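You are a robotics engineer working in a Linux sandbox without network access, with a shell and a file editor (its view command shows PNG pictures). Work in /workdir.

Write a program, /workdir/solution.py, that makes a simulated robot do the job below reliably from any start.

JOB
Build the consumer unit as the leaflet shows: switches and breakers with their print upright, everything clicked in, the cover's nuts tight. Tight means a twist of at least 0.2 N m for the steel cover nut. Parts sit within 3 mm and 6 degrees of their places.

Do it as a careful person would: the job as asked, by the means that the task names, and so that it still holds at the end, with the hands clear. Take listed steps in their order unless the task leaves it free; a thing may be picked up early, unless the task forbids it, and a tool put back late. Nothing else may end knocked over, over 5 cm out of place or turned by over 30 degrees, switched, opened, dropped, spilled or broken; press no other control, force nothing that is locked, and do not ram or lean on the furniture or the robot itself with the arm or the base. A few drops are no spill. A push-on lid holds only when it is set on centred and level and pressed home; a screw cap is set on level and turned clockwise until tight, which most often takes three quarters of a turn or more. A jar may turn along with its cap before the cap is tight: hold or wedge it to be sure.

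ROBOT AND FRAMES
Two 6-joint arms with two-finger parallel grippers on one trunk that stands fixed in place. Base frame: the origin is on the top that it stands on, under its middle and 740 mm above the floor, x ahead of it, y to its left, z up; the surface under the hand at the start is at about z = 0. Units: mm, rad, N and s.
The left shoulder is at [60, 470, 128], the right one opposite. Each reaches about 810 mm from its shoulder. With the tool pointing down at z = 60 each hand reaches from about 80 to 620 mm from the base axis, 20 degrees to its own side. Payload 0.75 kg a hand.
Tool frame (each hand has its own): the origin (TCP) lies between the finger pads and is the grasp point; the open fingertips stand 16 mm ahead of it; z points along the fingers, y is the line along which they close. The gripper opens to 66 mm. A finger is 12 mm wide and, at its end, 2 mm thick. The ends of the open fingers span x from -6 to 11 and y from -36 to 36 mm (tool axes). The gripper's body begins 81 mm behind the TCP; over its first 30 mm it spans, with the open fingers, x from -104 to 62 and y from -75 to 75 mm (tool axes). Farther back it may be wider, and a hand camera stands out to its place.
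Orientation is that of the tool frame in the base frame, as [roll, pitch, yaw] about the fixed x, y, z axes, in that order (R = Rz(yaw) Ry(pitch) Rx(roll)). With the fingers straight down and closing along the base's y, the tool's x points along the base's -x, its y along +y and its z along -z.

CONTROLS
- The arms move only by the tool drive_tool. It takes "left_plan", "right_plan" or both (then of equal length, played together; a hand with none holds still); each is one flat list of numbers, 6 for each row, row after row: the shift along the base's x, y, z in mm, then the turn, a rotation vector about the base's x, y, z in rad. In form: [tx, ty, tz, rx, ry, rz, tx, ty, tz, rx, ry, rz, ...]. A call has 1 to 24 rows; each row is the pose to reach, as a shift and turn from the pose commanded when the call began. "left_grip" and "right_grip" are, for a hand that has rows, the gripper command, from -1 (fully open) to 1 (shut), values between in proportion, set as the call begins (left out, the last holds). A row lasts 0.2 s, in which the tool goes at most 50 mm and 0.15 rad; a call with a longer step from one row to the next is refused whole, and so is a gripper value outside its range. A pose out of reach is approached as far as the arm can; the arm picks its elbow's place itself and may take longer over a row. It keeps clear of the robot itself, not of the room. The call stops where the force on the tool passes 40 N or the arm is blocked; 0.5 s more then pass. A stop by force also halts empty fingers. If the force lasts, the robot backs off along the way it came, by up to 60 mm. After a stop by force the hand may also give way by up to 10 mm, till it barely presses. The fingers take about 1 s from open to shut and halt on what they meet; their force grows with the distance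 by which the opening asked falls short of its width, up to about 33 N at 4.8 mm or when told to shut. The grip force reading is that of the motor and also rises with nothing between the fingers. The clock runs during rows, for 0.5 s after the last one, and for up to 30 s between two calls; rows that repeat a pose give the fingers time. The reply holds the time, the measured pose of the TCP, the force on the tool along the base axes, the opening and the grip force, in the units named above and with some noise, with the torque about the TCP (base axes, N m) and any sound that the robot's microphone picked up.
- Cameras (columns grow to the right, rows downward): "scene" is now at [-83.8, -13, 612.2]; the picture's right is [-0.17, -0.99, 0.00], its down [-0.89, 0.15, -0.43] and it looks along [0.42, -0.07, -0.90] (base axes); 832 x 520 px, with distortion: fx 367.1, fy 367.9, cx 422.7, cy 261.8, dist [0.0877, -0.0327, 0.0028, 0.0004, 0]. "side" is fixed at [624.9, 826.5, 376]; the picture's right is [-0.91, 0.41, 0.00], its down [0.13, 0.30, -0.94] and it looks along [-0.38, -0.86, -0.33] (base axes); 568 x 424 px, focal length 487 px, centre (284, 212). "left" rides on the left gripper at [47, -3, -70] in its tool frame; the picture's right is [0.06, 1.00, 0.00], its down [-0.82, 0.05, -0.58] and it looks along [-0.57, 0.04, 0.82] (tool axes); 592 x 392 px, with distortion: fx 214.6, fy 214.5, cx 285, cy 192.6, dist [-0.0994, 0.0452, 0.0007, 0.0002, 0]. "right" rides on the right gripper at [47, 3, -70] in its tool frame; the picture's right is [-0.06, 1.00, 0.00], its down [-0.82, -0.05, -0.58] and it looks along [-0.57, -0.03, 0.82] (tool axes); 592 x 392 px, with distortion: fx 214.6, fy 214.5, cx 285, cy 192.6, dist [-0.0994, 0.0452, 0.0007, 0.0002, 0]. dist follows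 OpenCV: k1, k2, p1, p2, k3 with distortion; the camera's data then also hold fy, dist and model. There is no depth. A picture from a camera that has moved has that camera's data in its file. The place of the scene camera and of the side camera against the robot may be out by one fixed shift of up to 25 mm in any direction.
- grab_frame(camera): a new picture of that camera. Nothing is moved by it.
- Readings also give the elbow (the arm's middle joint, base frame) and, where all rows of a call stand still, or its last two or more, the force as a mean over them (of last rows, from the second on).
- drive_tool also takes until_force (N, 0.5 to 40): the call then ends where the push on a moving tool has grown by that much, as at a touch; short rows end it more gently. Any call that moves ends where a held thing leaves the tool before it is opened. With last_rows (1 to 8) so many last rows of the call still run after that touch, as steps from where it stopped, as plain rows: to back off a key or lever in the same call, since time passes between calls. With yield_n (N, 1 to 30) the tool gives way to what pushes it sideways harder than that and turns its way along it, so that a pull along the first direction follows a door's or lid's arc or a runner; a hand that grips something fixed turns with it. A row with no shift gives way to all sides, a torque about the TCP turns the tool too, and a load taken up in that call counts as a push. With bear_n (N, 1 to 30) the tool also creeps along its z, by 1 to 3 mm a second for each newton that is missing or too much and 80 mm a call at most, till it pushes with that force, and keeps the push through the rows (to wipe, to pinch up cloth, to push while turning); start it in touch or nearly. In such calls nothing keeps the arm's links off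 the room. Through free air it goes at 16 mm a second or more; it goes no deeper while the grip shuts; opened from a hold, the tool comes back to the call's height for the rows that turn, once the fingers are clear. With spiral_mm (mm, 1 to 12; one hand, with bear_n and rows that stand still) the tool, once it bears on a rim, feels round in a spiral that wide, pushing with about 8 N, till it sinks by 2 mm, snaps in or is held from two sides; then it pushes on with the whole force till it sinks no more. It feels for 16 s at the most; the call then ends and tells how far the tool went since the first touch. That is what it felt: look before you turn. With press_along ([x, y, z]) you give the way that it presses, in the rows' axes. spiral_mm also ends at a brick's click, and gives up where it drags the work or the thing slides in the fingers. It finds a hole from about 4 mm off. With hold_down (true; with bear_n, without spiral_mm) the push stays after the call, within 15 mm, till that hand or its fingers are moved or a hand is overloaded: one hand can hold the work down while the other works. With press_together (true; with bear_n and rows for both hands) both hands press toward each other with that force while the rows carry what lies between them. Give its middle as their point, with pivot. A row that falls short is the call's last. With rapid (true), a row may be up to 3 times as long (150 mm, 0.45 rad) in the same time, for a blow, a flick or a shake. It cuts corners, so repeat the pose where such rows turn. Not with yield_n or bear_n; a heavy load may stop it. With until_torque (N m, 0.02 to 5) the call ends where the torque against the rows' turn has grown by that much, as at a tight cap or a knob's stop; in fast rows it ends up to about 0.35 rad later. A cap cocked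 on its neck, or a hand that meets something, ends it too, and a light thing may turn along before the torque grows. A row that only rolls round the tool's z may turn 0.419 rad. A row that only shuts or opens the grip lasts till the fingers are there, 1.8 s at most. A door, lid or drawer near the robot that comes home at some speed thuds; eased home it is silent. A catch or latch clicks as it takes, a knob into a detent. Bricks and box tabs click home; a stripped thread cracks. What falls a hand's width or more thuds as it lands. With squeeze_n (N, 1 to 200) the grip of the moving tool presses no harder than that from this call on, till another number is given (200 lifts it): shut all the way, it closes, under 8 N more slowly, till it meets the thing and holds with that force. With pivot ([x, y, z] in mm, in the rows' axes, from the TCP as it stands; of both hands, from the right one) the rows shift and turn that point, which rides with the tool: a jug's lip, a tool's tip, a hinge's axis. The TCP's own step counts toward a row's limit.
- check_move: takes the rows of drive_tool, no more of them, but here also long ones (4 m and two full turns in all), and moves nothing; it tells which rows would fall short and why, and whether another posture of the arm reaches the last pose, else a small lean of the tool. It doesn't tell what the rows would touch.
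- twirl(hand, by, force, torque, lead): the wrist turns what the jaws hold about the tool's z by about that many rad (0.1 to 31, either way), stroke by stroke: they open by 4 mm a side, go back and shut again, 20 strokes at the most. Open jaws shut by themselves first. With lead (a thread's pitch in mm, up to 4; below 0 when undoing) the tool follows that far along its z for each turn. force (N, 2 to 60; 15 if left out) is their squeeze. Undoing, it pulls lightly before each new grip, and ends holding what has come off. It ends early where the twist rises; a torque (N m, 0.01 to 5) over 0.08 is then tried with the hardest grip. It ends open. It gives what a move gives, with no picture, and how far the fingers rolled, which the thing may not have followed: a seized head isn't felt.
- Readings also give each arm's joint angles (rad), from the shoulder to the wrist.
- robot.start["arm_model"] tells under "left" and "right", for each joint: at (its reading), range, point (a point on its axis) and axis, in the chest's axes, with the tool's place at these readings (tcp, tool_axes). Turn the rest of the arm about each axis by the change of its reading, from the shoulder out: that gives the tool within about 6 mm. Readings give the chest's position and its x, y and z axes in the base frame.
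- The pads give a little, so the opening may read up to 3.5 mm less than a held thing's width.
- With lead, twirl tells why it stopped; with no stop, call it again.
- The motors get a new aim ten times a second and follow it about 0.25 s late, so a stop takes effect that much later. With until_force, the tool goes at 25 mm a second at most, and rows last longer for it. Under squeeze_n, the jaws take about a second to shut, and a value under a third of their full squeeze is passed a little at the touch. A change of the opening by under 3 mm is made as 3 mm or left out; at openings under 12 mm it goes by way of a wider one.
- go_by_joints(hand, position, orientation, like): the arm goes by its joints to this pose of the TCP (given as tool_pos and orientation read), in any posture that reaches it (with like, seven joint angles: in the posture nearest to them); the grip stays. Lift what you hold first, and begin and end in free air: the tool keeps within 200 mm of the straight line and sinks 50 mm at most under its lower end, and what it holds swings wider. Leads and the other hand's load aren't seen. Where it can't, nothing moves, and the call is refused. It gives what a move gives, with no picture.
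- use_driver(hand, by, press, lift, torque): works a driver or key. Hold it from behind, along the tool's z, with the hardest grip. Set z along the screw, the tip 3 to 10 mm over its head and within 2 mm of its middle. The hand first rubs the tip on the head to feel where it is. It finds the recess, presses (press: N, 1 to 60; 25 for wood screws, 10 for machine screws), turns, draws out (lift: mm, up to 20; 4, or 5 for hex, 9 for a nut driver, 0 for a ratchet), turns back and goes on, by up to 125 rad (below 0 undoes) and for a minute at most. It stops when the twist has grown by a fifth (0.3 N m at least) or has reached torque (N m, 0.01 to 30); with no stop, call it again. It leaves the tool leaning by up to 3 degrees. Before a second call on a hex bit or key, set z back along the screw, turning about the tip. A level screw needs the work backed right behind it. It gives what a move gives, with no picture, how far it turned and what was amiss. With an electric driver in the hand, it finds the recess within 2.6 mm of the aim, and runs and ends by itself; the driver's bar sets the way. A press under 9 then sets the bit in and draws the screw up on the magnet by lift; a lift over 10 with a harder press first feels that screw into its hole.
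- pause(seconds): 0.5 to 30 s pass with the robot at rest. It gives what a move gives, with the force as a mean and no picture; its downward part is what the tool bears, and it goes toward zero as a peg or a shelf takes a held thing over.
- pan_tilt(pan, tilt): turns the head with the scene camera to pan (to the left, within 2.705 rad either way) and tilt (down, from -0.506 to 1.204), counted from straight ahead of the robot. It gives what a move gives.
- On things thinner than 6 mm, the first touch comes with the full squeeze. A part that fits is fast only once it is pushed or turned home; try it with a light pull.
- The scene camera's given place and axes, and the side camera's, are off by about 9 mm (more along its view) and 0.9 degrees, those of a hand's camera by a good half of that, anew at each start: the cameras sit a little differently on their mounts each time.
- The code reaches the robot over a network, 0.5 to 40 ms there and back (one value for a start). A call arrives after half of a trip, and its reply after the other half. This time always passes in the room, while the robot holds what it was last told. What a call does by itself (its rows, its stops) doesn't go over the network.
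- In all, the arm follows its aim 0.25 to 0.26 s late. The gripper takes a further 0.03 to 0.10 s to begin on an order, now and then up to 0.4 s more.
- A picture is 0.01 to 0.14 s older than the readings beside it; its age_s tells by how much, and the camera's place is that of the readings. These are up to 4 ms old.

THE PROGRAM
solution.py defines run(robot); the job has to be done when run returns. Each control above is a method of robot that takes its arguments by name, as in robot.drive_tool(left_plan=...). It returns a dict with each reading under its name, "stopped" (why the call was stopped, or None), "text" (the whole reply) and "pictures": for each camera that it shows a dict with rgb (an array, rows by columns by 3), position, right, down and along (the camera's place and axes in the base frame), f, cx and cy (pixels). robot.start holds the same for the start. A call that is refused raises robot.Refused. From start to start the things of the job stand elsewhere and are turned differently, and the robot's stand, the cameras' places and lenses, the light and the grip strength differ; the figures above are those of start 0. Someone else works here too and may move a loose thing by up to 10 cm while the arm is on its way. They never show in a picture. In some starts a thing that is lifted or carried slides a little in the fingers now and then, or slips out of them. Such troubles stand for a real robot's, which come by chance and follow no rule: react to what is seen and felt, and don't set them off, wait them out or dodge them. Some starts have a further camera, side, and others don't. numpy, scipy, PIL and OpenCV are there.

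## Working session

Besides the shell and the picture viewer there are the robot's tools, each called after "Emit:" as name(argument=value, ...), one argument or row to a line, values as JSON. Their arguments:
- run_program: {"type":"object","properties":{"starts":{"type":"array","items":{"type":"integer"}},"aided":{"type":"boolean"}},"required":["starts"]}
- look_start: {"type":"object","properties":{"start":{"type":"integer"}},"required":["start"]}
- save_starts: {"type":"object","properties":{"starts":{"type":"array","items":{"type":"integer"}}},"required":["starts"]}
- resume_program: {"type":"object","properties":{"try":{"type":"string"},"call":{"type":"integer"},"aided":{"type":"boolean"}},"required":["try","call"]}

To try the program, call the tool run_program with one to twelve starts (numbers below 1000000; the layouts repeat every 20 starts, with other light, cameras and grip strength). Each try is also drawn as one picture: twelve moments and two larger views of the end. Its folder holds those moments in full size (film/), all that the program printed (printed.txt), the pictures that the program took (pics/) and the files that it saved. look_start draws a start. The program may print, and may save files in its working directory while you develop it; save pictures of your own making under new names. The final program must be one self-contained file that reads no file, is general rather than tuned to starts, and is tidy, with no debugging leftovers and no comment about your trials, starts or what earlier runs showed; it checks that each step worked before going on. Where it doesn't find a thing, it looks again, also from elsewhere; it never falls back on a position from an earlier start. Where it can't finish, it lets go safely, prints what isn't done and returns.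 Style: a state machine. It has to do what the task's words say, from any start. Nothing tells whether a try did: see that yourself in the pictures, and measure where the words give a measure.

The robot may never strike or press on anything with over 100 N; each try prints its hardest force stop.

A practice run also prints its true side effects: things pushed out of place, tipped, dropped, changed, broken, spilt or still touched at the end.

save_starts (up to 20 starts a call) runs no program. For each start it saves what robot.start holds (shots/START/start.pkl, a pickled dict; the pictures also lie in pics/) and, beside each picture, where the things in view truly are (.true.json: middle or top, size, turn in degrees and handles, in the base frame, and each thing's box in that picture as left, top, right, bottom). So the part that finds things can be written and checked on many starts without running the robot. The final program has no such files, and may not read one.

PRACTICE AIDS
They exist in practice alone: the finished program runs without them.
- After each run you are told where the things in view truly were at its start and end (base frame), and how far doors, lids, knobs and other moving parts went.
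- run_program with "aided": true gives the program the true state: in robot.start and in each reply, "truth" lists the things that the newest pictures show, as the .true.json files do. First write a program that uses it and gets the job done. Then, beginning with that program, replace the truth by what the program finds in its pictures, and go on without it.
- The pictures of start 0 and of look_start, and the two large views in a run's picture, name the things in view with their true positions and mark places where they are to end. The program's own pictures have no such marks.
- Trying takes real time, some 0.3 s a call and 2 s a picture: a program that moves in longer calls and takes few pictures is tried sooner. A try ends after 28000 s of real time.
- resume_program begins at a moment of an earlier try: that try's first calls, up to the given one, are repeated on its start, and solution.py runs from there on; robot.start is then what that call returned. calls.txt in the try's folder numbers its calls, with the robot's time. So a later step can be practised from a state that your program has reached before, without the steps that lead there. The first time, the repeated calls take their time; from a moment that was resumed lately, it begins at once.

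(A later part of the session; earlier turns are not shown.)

View /workdir/tmp/m0.png

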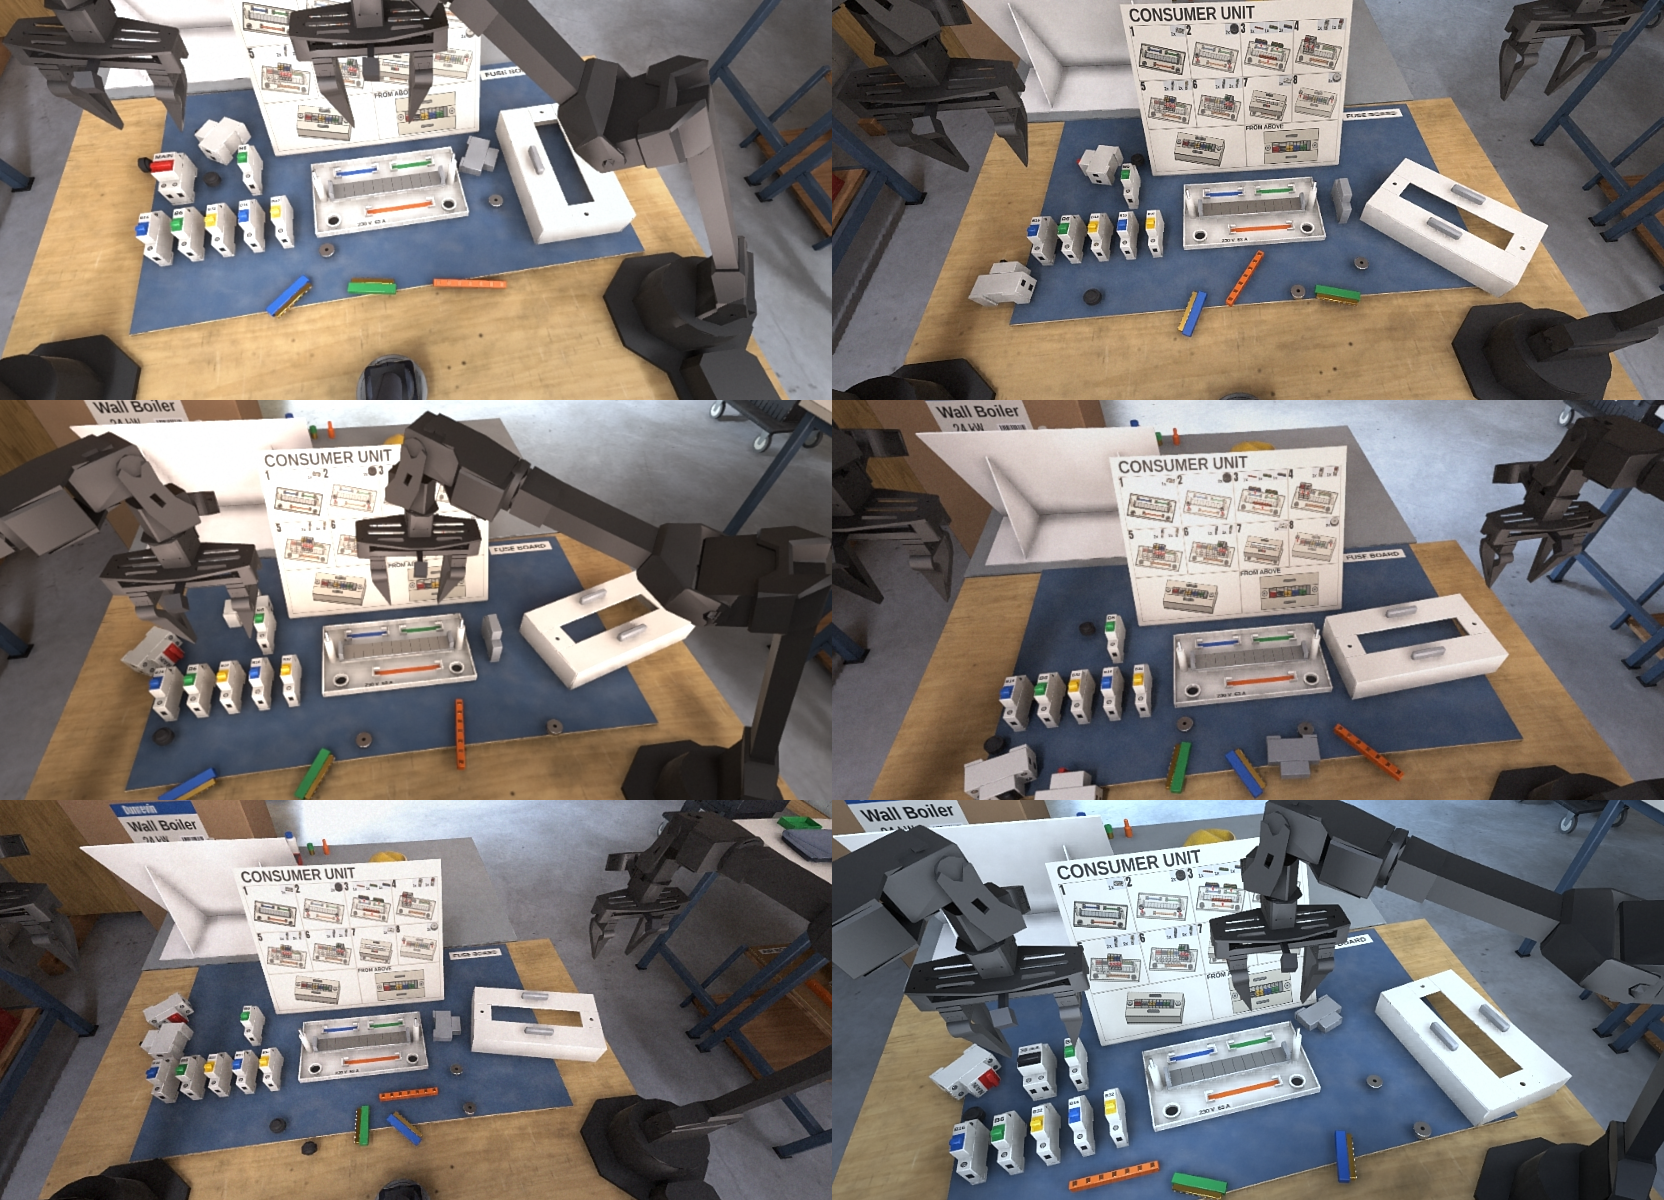

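View /workdir/tmp/m1.png

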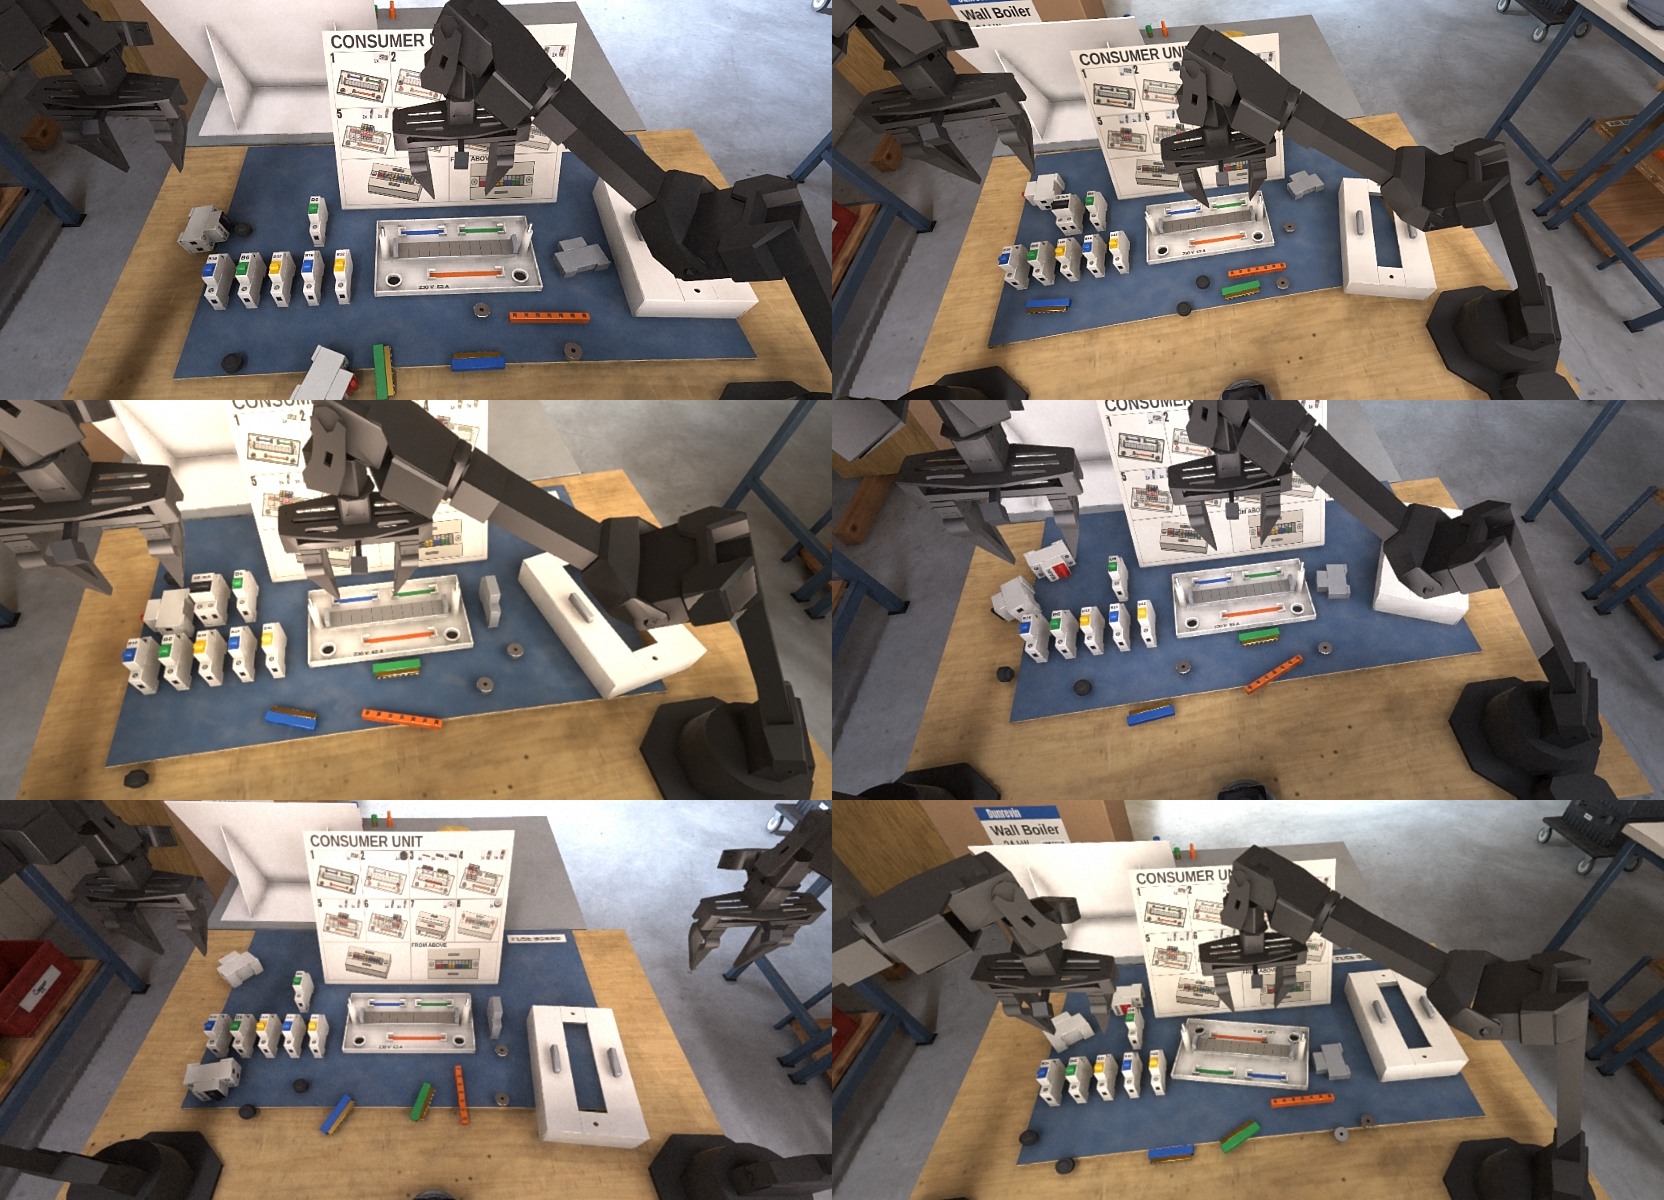

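View /workdir/tmp/m2.png

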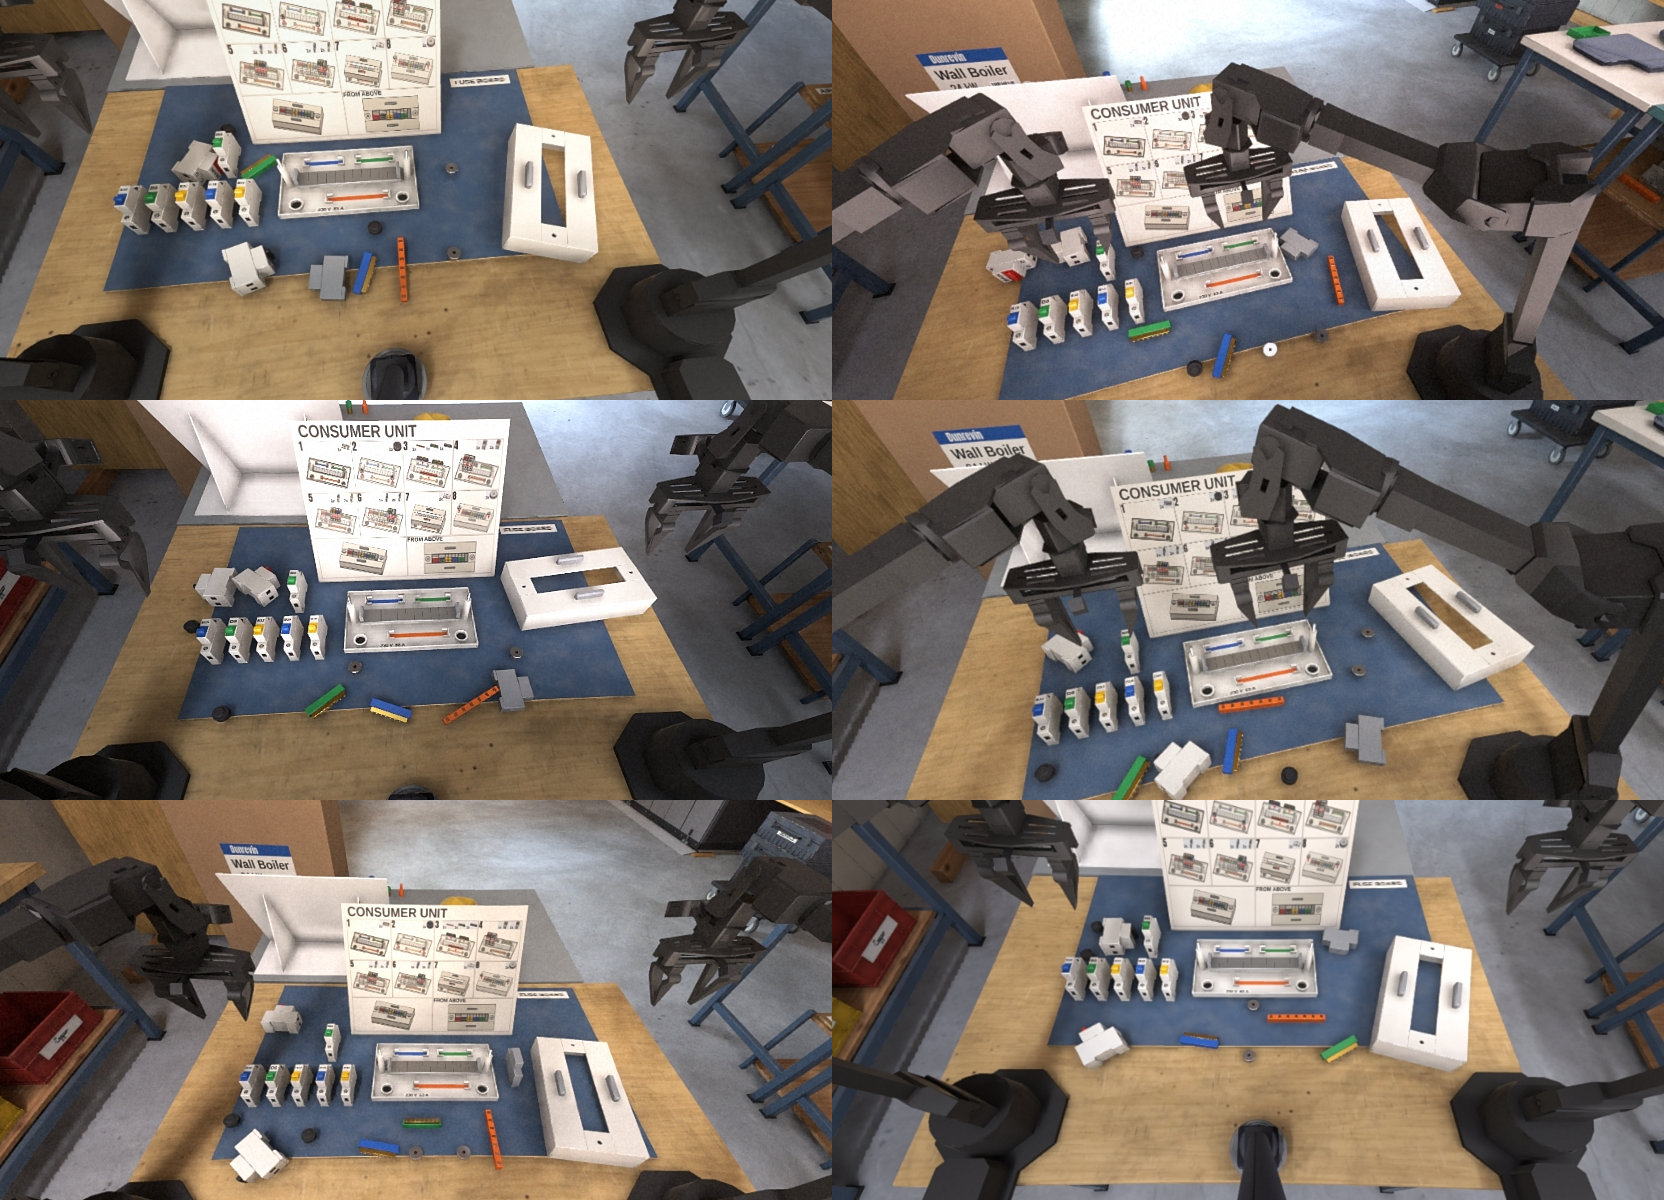

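```bash
cd /workdir && for n in "consumer unit base" "white front" "red main" "black trip" "grey blank" "orange" "blue neutral" "green earth" "grommet" "nut"; do echo "== $n"; awk -v n="$n" '/^---/{s=$3} index($0,n){sub(n,""); gsub(/\.0/,""); sub(/^[ a-z]*/,""); sub(/\] \[[0-9, ]*\]/,"]"); printf "%s: %s| ", s, $0}' tmp/truth.txt; echo; done; grep -c breaker tmp/truth.txt; grep breaker tmp/truth.txt | grep -v " 0 \[9" ; ls shots/*/pics/*side.png | wc -l
```

```text
== consumer unit base
0: [367, -35, 52] -89 0 [9, 94] | 1: [409, -60, 52] -91 0 [9, 94] | 2: [409, -53, 52] -91 0 [9, 94] | 3: [419, -64, 52] -91 0 [9, 94] | 4: [363, 52, 52] -91 0 [9, 94] | 5: [390, -67, 52] -88 0 [9, 94] | 6: [405, -58, 52] -90 0 [9, 94] | 7: [409, 27, 52] -90 0 [9, 94] | 8: [402, -28, 52] -92 0 [9, 94] | 9: [424, -55, 52] -90 0 [9, 94] | 10: [413, 50, 52] -90 0 [9, 94] | 11: [404, -52, 52] 78 0 [9, 94] | 12: [417, 63, 52] -91 0 [9, 94] | 13: [412, -82, 52] -89 0 [9, 94] | 14: [403, -15, 52] -90 0 [9, 94] | 15: [406, -87, 52] -88 0 [9, 94] | 16: [396, -42, 52] -91 0 [9, 94] | 17: [422, 9, 52] -90 0 [9, 94] | 18: [408, -60, 52] -92 0 [9, 94] | 19: [416, -66, 52] -90 0 [9, 94] | 
== white front
0: [353, -360, 43] 1 0 [9, 77] | 1: [328, -436, 43] -135 0 [9, 77] | 2: [400, -464, 43] 108 0 [9, 77] | 3: [410, -366, 43] 95 0 [9, 77] | 4: [360, -348, 43] -104 0 [9, 77] | 5: [350, -480, 43] -170 0 [9, 77] | 6: [407, -418, 43] 177 0 [9, 77] | 7: [305, -345, 43] 165 0 [9, 77] | 8: [336, -395, 43] 12 0 [9, 77] | 9: [445, -445, 43] -24 0 [9, 77] | 10: [278, -282, 43] 176 0 [9, 77] | 11: [441, -403, 43] 0 0 [9, 77] | 12: [335, -340, 42] 165 6 [0, 84] | 13: [351, -463, 43] -10 0 [9, 77] | 14: [457, -388, 43] -84 0 [9, 77] | 15: [413, -494, 43] -167 0 [9, 77] | 16: [315, -352, 43] 173 0 [9, 77] | 17: [317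, -345, 43] 163 0 [9, 77] | 18: [374, -384, 43] -2 0 [9, 77] | 19: [431, -414, 43] 179 0 [9, 77] | 
== red main
0: [435, 341, 46] -89 0 [9, 83] | 1: [565, 261, 27] 90 90 [9, 44] | 2: [465, 380, 26] 89 82 [0, 53] | 3: [205, 229, 25] 177 78 [0, 50] | 4: [505, 491, 25] 89 86 [0, 51] | 5: [475, 348, 27] 121 90 [9, 44] | 6: [177, 142, 23] 180 93 [-2, 48] | 7: [567, 408, 27] 101 90 [9, 44] | 8: [471, 347, 27] 99 90 [9, 44] | 9: [570, 333, 27] -167 90 [9, 44] | 10: [576, 475, 27] 64 90 [9, 44] | 11: [581, 216, 27] 175 90 [9, 44] | 12: [479, 356, 27] -125 90 [9, 44] | 13: [524, 367, 24] 91 91 [0, 49] | 14: [512, 317, 27] -41 90 [9, 44] | 15: [512, 283, 27] -50 90 [9, 44] | 16: [568, 342, 27] 4 90 [9, 44] | 17: [214, 324, 27] -180 81 [0, 54] | 18: [542, 347, 27] 50 90 [9, 44] | 19: [285, 364, 27] 87 90 [9, 44] | 
== black trip
0: [531, 280, 27] 68 90 [9, 44] | 1: [288, 385, 25] 89 89 [0, 50] | 2: [566, 231, 27] 8 90 [9, 44] | 3: [240, 326, 27] -174 90 [9, 44] | 4: [422, 482, 27] 87 90 [9, 44] | 5: [453, 241, 46] -88 0 [9, 83] | 6: [483, 385, 25] 87 78 [0, 50] | 7: [481, 333, 46] -90 0 [9, 83] | 8: [487, 274, 46] -92 0 [9, 83] | 9: [476, 399, 23] 90 99 [-2, 48] | 10: [255, 427, 27] -175 90 [9, 44] | 11: [506, 333, 27] 12 90 [9, 44] | 12: [233, 240, 27] -177 90 [9, 44] | 13: [543, 253, 27] 107 90 [9, 44] | 14: [504, 411, 27] 88 90 [9, 44] | 15: [204, 83, 27] 160 90 [9, 44] | 16: [186, 300, 25] 179 99 [-4, 54] | 17: [503, 333, 27] -100 90 [9, 44] | 18: [495, 241, 46] -92 0 [9, 83] | 19: [199, 243, 25] 180 92 [-1, 51] | 
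== grey blank
0: [420, -227, 18] -128 90 [9, 26] | 1: [406, -245, 42] -91 0 [9, 75] | 2: [406, -238, 42] -91 0 [9, 75] | 3: [220, -108, 18] 175 90 [9, 26] | 4: [393, -150, 18] -110 90 [9, 26] | 5: [480, -269, 18] -164 90 [9, 26] | 6: [390, -273, 18] 21 90 [9, 26] | 7: [500, -222, 18] 26 90 [9, 26] | 8: [395, -213, 42] -92 0 [9, 75] | 9: [433, -251, 18] 89 90 [9, 26] | 10: [413, -135, 42] -90 0 [9, 75] | 11: [357, -231, 18] 98 90 [9, 26] | 12: [198, 108, 15] 179 89 [0, 31] | 13: [430, -262, 18] 130 90 [9, 26] | 14: [218, -208, 18] -125 90 [9, 26] | 15: [193, -242, 16] -178 87 [0, 32] | 16: [394, -227, 42] -91 0 [9, 75] | 17: [502, -196, 18] 167 90 [9, 26] | 18: [400, -245, 42] -92 0 [9, 75] | 19: [377, -272, 18] -123 90 [9, 26] | 
== orange
0: [154, -149, 13] -99 20 [0, 25] | 1: [255, -33, 16] -35 0 [9, 23] | 2: [223, -138, 16] 169 0 [9, 23] | 3: [215, -228, 16] 39 0 [9, 23] | 4: [222, -36, 16] -91 0 [9, 23] | 5: [243, 130, 16] 91 0 [9, 23] | 6: [271, -196, 16] -93 0 [9, 23] | 7: [269, -64, 16] -90 0 [9, 23] | 8: [203, -25, 16] 71 0 [9, 23] | 9: [232, -88, 16] -65 0 [9, 23] | 10: [233, -55, 16] 3 0 [9, 23] | 11: [271, -156, 16] -90 0 [9, 23] | 12: [200, -28, 15] 178 7 [0, 29] | 13: [316, -316, 16] -11 0 [9, 23] | 14: [191, -122, 15] 118 13 [0, 29] | 15: [301, -61, 16] 87 0 [9, 23] | 16: [225, -154, 16] -179 0 [9, 23] | 17: [282, -81, 16] -90 0 [9, 23] | 18: [261, -167, 16] -96 0 [9, 23] | 19: [243, 133, 16] -97 0 [9, 23] | 
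== blue neutral
0: [175, 149, 15] -49 90 [9, 21] | 1: [196, 66, 13] 156 86 [0, 27] | 2: [197, 285, 12] -67 104 [-2, 25] | 3: [207, -30, 14] 30 85 [0, 27] | 4: [151, -21, 14] 44 82 [0, 27] | 5: [195, -207, 15] -16 90 [9, 21] | 6: [203, -74, 15] 91 90 [9, 21] | 7: [263, 356, 15] -97 90 [9, 21] | 8: [236, 143, 15] 68 90 [9, 21] | 9: [196, 139, 6] 96 90 [0, 12] | 10: [190, 180, 12] -31 95 [-1, 25] | 11: [192, 99, 6] -91 90 [0, 12] | 12: [200, 42, 13] -21 93 [-1, 26] | 13: [204, -47, 15] -28 97 [-1, 30] | 14: [190, 32, 12] -110 108 [-2, 27] | 15: [216, -12, 15] -16 90 [9, 21] | 16: [205, 76, 15] -101 90 [9, 21] | 17: [226, 124, 15] 81 90 [9, 21] | 18: [253, -5, 15] -155 90 [9, 21] | 19: [218, -90, 15] 108 90 [9, 21] | 
== green earth
0: [174, 14, 15] 79 90 [9, 21] | 1: [202, -194, 15] -107 90 [9, 21] | 2: [189, 100, 12] -34 95 [-1, 25] | 3: [230, 73, 15] 166 90 [9, 21] | 4: [168, 63, 15] 175 90 [9, 21] | 5: [199, 15, 15] -115 90 [9, 21] | 6: [195, 67, 14] 5 89 [0, 28] | 7: [229, -24, 15] -86 90 [9, 21] | 8: [295, -30, 15] -92 90 [9, 21] | 9: [317, -75, 15] -88 90 [9, 21] | 10: [215, 19, 15] -20 90 [9, 21] | 11: [211, -26, 15] 120 90 [9, 21] | 12: [473, 253, 15] 130 90 [9, 21] | 13: [289, 86, 15] -89 90 [9, 21] | 14: [214, 152, 15] -51 90 [9, 21] | 15: [199, 159, 15] -32 90 [9, 21] | 16: [257, -10, 22] -91 0 [9, 34] | 17: [208, -169, 13] -61 104 [-2, 27] | 18: [212, -151, 15] 77 90 [9, 21] | 19: [232, 12, 15] -113 90 [9, 21] | 
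== grommet
0: [436, 289, 20] 113 0 [9, 30] | 0: [493, 415, 14] -176 90 [-3, 30] | 1: [242, 238, 20] -144 0 [9, 30] | 1: [578, 180, 20] -42 0 [9, 30] | 2: [290, 338, 20] 75 0 [9, 30] | 2: [615, 391, 14] 179 90 [-5, 34] | 3: [306, 355, 20] 89 0 [9, 30] | 3: [542, 242, 20] 4 0 [9, 30] | 4: [137, 165, 14] -83 90 [-6, 33] | 4: [190, 225, 20] 33 0 [9, 30] | 5: [196, 347, 20] 131 0 [9, 30] | 5: [396, 338, 20] 165 0 [9, 30] | 6: [218, 288, 20] 21 0 [9, 30] | 6: [480, 326, 20] 77 0 [9, 30] | 7: [206, 94, 20] 97 0 [9, 30] | 7: [260, 53, 20] 117 0 [9, 30] | 8: [183, 357, 14] 95 90 [-2, 30] | 8: [566, 355, 20] 63 0 [9, 30] | 9: [260, 254, 20] -63 0 [9, 30] | 9: [314, 393, 14] -3 90 [-2, 30] | 10: [198, 350, 13] 52 48 [-8, 35] | 10: [249, 260, 20] -23 0 [9, 30] | 11: [193, 278, 13] 54 24 [-5, 30] | 11: [250, 348, 20] 156 0 [9, 30] | 12: [294, 17, 20] -95 0 [9, 30] | 12: [580, 324, 20] 99 0 [9, 30] | 13: [195, 11, 14] 112 52 [-8, 35] | 13: [498, 104, 20] -150 0 [9, 30] | 14: [201, 334, 20] -78 0 [9, 30] | 14: [408, 444, 11] -95 0 [0, 21] | 15: [156, -98, 11] 19 180 [0, 21] | 15: [242, 299, 20] -85 0 [9, 30] | 16: [235, 215, 20] -134 0 [9, 30] | 16: [273, 374, 20] 34 0 [9, 30] | 17: [450, 402, 20] 61 0 [9, 30] | 17: [539, 398, 20] 117 0 [9, 30] | 18: [197, 58, 13] -99 50 [-6, 33] | 18: [477, 114, 20] 98 0 [9, 30] | 19: [302, 39, 20] 84 0 [9, 30] | 19: [566, 338, 20] 59 0 [9, 30] | 
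== nut

120
20
```

```bash
cd /workdir && cat > solution.py <<'EOF'
import numpy as np, pickle
from scipy.spatial.transform import Rotation as Rot
def run(robot):
    print([m for m in dir(robot) if not m.startswith('_')])
    print(robot.start.keys())
    print(robot.start.get('truth'))
    def ori(pitch_up, yaw=0):
        R0=np.array([[-1,0,0],[0,1,0],[0,0,-1.]])
        R=Rot.from_euler('z',yaw).as_matrix()@Rot.from_euler('y',-pitch_up).as_matrix()@R0
        return list(Rot.from_matrix(R).as_euler('xyz'))
    r=robot.grab_frame(camera='scene')
    print(r.keys())
    print(r['text'])
    # leaflet views
    for pos,pu in (([430,-50,250],0.5),([450,20,200],0.5),([450,-120,200],0.5),([500,20,300],0.5),([500,-120,300],0.5)):
        try:
            r=robot.go_by_joints(hand='right',position=pos,orientation=ori(pu))
            print(r['text'])
            r=robot.grab_frame(camera='right')
        except robot.Refused as e:
            print('refused',e)
    r=robot.drive_tool(right_plan=[0,0,10,0,0,0])
    print(r.keys(), r['pictures'].keys())
    print(r['text'])
    r=robot.check_move(right_plan=[0,0,10,0,0,0, 900,0,0,0,0,0])
    print(r.keys()); print(r['text'])
EOF
```

```text
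(no output)
```

Emit:
run_program(
  starts=[1],
  aided=true,
)

```text
start 1: the program ran to its end; ended at 6 s after 11 calls; force stops 0; side effects: none; picture: runs/002_start1/film.png
truly, at the start (base frame, mm): consumer unit base middle [409.0, -60.0, 52.0], turned -91.0 degrees; orange busbar middle [255.0, -33.0, 16.0], turned -35.0 degrees; white front cover middle [328.0, -436.0, 43.0], turned -135.0 degrees; cable grommet middle [578.0, 180.0, 20.0], turned -42.0 degrees; cable grommet middle [242.0, 238.0, 20.0], turned -144.0 degrees; blue neutral bar middle [196.0, 66.0, 13.0], turned 156.0 degrees; green earth bar middle [202.0, -194.0, 15.0], turned -107.0 degrees; red main switch middle [565.0, 261.0, 27.0], turned 90.0 degrees; black trip switch middle [288.0, 385.0, 25.0], turned 89.0 degrees; yellow breaker middle [363.0, 231.0, 46.0], turned -91.0 degrees; yellow breaker middle [362.0, 131.0, 46.0], turned -91.0 degrees; blue breaker middle [365.0, 331.0, 46.0], turned -91.0 degrees; blue breaker middle [362.0, 181.0, 46.0], turned -91.0 degrees; green breaker middle [364.0, 281.0, 46.0], turned -91.0 degrees; green breaker middle [487.0, 184.0, 46.0], turned -91.0 degrees; grey blanking module middle [406.0, -245.0, 42.0], turned -91.0 degrees
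truly, at the end (base frame, mm): consumer unit base middle [409.0, -60.0, 52.0], turned -91.0 degrees; orange busbar middle [255.0, -33.0, 16.0], turned -35.0 degrees; white front cover middle [328.0, -436.0, 43.0], turned -135.0 degrees; cable grommet middle [578.0, 180.0, 20.0], turned -42.0 degrees; cable grommet middle [242.0, 238.0, 20.0], turned -144.0 degrees; blue neutral bar middle [196.0, 66.0, 13.0], turned 156.0 degrees; green earth bar middle [202.0, -194.0, 15.0], turned -107.0 degrees; red main switch middle [565.0, 261.0, 27.0], turned 90.0 degrees; black trip switch middle [288.0, 385.0, 25.0], turned 89.0 degrees; yellow breaker middle [363.0, 231.0, 46.0], turned -91.0 degrees; yellow breaker middle [362.0, 131.0, 46.0], turned -91.0 degrees; blue breaker middle [365.0, 331.0, 46.0], turned -91.0 degrees; blue breaker middle [362.0, 181.0, 46.0], turned -91.0 degrees; green breaker middle [364.0, 281.0, 46.0], turned -91.0 degrees; green breaker middle [487.0, 184.0, 46.0], turned -91.0 degrees; grey blanking module middle [406.0, -245.0, 42.0], turned -91.0 degrees
ht_joint angles: [0.878, 0.379, 0.0, 1.274, -0.403, 1.215, 0.951]
right_elbow: [166.1, -342.1, 384.9]
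chest position: [0.0, -0.1, 128.2]
chest axes: [[1.0, 0.0, 0.0], [0.0, 1.0, 0.0], [0.0, 0.0, 1.0]]
head pan, tilt: [-0.126, 1.033]
refused it found no way there; nothing moved
t: 4.9
left_tool_pos: [315.6, 275.7, 276.9]
left_orientation: [3.13, -0.014, 3.14]
left_force: [0.2, 0.3, 0.3]
left_ft_torque: [-0.07, 0.01, -0.01]
left_gripper_width: 66.0
left_grasp_force: 0.0
left_joint angles: [0.651, -0.105, 0.0, 1.527, 0.0, 1.737, 0.649]
left_elbow: [82.0, 453.0, 433.1]
right_tool_pos: [499.3, -117.0, 288.9]
right_orientation: [-3.126, 0.48, -3.133]
right_force: [-11.7, -10.1, -8.3]
right_ft_torque: [0.07, -0.12, -0.07]
right_gripper_width: 66.0
right_grasp_force: 0.1
right_joint angles: [0.798, 0.648, 0.0, 0.457, -0.347, 1.689, 0.689]
right_elbow: [219.9, -306.0, 331.0]
chest position: [0.0, -0.1, 128.2]
chest axes: [[1.0, 0.0, 0.0], [0.0, 1.0, 0.0], [0.0, 0.0, 1.0]]
head pan, tilt: [-0.126, 1.033]
dict_keys(['stopped', 'text', 't', 'left_tool_pos', 'left_orientation', 'left_force', 'left_ft_torque', 'left_gripper_width', 'left_grasp_force', 'left_joint angles', 'left_elbow', 'right_tool_pos', 'right_orientation', 'right_force', 'right_ft_torque', 'right_gripper_width', 'right_grasp_force', 'right_joint angles', 'right_elbow', "right joints allow a turn about the tool's z of", 'chest position', 'chest axes', 'head pan, tilt', 'truth', 'pictures']) dict_keys([])
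t: 5.7
left_tool_pos: [315.6, 275.7, 276.9]
left_orientation: [3.13, -0.014, 3.14]
left_force: [0.3, 0.5, 0.2]
left_ft_torque: [-0.03, 0.02, 0.0]
left_gripper_width: 66.0
left_grasp_force: 0.1
left_joint angles: [0.651, -0.105, 0.0, 1.527, 0.0, 1.737, 0.649]
left_elbow: [82.0, 453.0, 433.1]
right_tool_pos: [498.1, -117.0, 296.2]
right_orientation: [-3.122, 0.473, -3.129]
right_force: [-6.3, -5.7, -2.6]
right_ft_torque: [0.15, 0.0, -0.05]
right_gripper_width: 66.0
right_grasp_force: 0.0
right_joint angles: [0.798, 0.724, 0.0, 0.281, -0.351, 1.789, 0.651]
right_elbow: [229.9, -296.0, 313.1]
right joints allow a turn about the tool's z of: [0.0, 0.0]
chest position: [0.0, -0.1, 128.2]
chest axes: [[1.0, 0.0, 0.0], [0.0, 1.0, 0.0], [0.0, 0.0, 1.0]]
head pan, tilt: [-0.126, 1.033]
dict_keys(['stopped', 'text', 'right hand would fall short', 'truth', 'pictures'])
right hand would fall short: row 1, 2 (row 1: the arm is stretched; short by 11.0 mm and 0.0 rad; no clear posture reaches the last pose from here)
```

```bash
cd /workdir && ls -R runs | head -60; head -c 3000 runs/002_start1/printed.txt; cat runs/002_start1/calls.txt
```

```text
runs:
002_start1

runs/002_start1:
calls.txt
film
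film.png
pics
printed.txt
solution.py

runs/002_start1/film:
00_0s.png
01_0s.png
02_0s.png
03_0s.png
04_0s.png
05_0s.png
06_6s.png
07_6s.png
08_6s.png
09_6s.png
10_6s.png
11_6s.png

runs/002_start1/pics:
000_left.json
000_left.png
000_right.json
000_right.png
000_scene.json
000_scene.png
000_side.json
000_side.png
001_scene.json
001_scene.png
003_right.json
003_right.png
006_right.json
006_right.png
009_right.json
009_right.png
['Refused', 'start']
dict_keys(['stopped', 'text', 't', 'left_tool_pos', 'left_orientation', 'left_force', 'left_ft_torque', 'left_gripper_width', 'left_grasp_force', 'left_joint angles', 'left_elbow', 'right_tool_pos', 'right_orientation', 'right_force', 'right_ft_torque', 'right_gripper_width', 'right_grasp_force', 'right_joint angles', 'right_elbow', 'chest position', 'chest axes', 'head pan, tilt', 'truth', 'pictures', 'arm_model'])
[{'name': 'consumer unit base', 'centre': [409.0, -60.0, 52.0], 'size': [280.0, 160.0, 85.0], 'yaw': -91.0, 'tilt': 0, 'foot_top_z': [9.0, 94.0]}, {'name': 'orange busbar', 'centre': [255.0, -33.0, 16.0], 'size': [124.0, 12.0, 14.0], 'yaw': -35.0, 'tilt': 0, 'foot_top_z': [9.0, 23.0]}, {'name': 'white front cover', 'centre': [328.0, -436.0, 43.0], 'size': [280.0, 160.0, 68.0], 'yaw': -135.0, 'tilt': 0, 'foot_top_z': [9.0, 77.0]}, {'name': 'cable grommet', 'centre': [578.0, 180.0, 20.0], 'size': [28.0, 28.0, 21.0], 'yaw': -42.0, 'tilt': 0, 'foot_top_z': [9.0, 30.0]}, {'name': 'cable grommet', 'centre': [242.0, 238.0, 20.0], 'size': [28.0, 28.0, 21.0], 'yaw': -144.0, 'tilt': 0, 'foot_top_z': [9.0, 30.0]}, {'name': 'blue neutral bar', 'centre': [196.0, 66.0, 13.0], 'size': [80.0, 12.0, 25.0], 'yaw': 156.0, 'tilt': 86, 'foot_top_z': [0.0, 27.0]}, {'name': 'green earth bar', 'centre': [202.0, -194.0, 15.0], 'size': [80.0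, 12.0, 25.0], 'yaw': -107.0, 'tilt': 90, 'foot_top_z': [9.0, 21.0]}, {'name': 'red main switch', 'centre': [565.0, 261.0, 27.0], 'size': [35.0, 82.0, 74.0], 'yaw': 90.0, 'tilt': 90, 'foot_top_z': [9.0, 44.0]}, {'name': 'black trip switch', 'centre': [288.0, 385.0, 25.0], 'size': [35.0, 82.0, 74.0], 'yaw': 89.0, 'tilt': 89, 'foot_top_z': [0.0, 50.0]}, {'name': 'yellow breaker', 'centre': [363.0, 231.0, 46.0], 'size': [17.0, 82.0, 74.0], 'yaw': -91.0, 'tilt': 0, 'foot_top_z': [9.0, 83.0]}, {'name': 'yellow breaker', 'centre': [362.0, 131.0, 46.0], 'size': [17.0, 82.0, 74.0], 'yaw': -91.0, 'tilt': 0, 'foot_top_z': [9.0, 83.0]}, {'name': 'blue breaker', 'centre': [365.0, 331.0, 46.0], 'size': [17.0, 82.0, 74.0], 'yaw': -91.0, 'tilt': 0, 'foot_top_z': [9.0, 83.0]}, {'name': 'blue breaker', 'centre': [362.0, 181.0, 46.0], 'size': [17.0, 82.0, 74.0], 'yaw': -91.0, 'tilt': 0, 'foot_top_z': [9.0, 83.0]}, {'name': 'green breaker', 'centre': [364.0, 281.0, 46.0], 'size': [17.0, 82.0, 74.0], 'yaw': -91.0, 'tilt': 0, 'foot_top_z': [9.0, 83.0]}, {'name': 'green breaker', 'centre': [487.0, 184.0, 46.0], 'size': [17.0, 82.0, 74.0], 'yaw': -91.0, 'tilt': 0, 'foot_top_z': [9.0, 83.0]}, {'name': 'grey blanking module', 'centre': [406.0, -245.0, 42.0], 'size': [17.0, 82.0, 66.0], 'yaw': -91.0, 'tilt': 0, 'foot_top_z': [9.0, 75.0]}]
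dict_keys(['stopped', 'text', 'taken', 'truth', 'pictures'])
taken
t: 1.9
left_tool_pos: [315.6, 275.7, 276.9]
left_orientation: [3.13, -0.014, 3.14]
left_force: [0.8, -0.7, -1.1]
left_ft_torque: [-0.03, 0.01, -0.01]
left_gripper_width: 66.0
left_grasp_force: 0.0
left_joint angles: [0.651, -0.11 0.1 s grab_frame
2 1.9 s go_by_joints
3 1.9 s grab_frame
4 3.2 s go_by_joints
5 3.3 s grab_frame
6 4.9 s go_by_joints
7 4.9 s grab_frame
8 5.7 s drive_tool
9 5.7 s check_move
```

View /workdir/runs/002_start1/film.png

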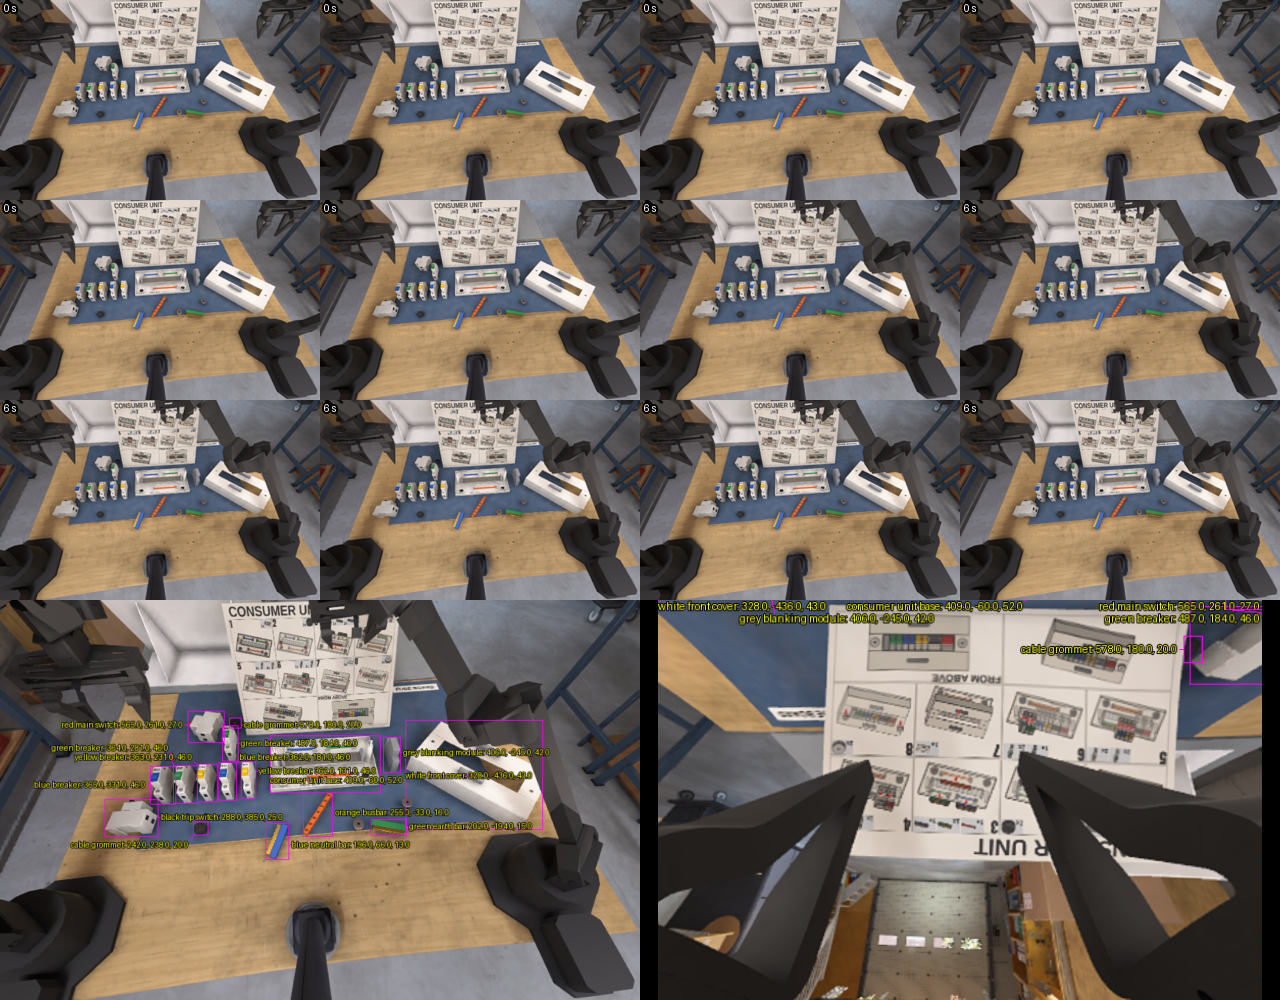

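```bash
cd /workdir && python3 -c "
from PIL import Image
im=Image.new('RGB',(1184,1568))
for i,n in enumerate(['003','006']):
    im.paste(Image.open(f'runs/002_start1/pics/{n}_right.png').rotate(180).resize((1184,784),Image.LANCZOS),(0,784*i))
im.save('tmp/a.png')
"; grep -n "refused" runs/002_start1/printed.txt; cat runs/002_start1/pics/006_right.json
```

```text
26:refused it found no way there; nothing moved
47:refused it found no way there; nothing moved
{"position": [375.8, -113.4, 222.6], "right": [0.0472, 0.9988, -0.0034], "down": [0.4604, -0.0188, 0.8875], "along": [0.8864, -0.0435, -0.4608], "f": 214.6, "cx": 285.0, "cy": 192.6, "fy": 214.5, "dist": [-0.0994, 0.0452, 0.0007, 0.0002, 0], "model": "radial", "age_s": 0.032}
```

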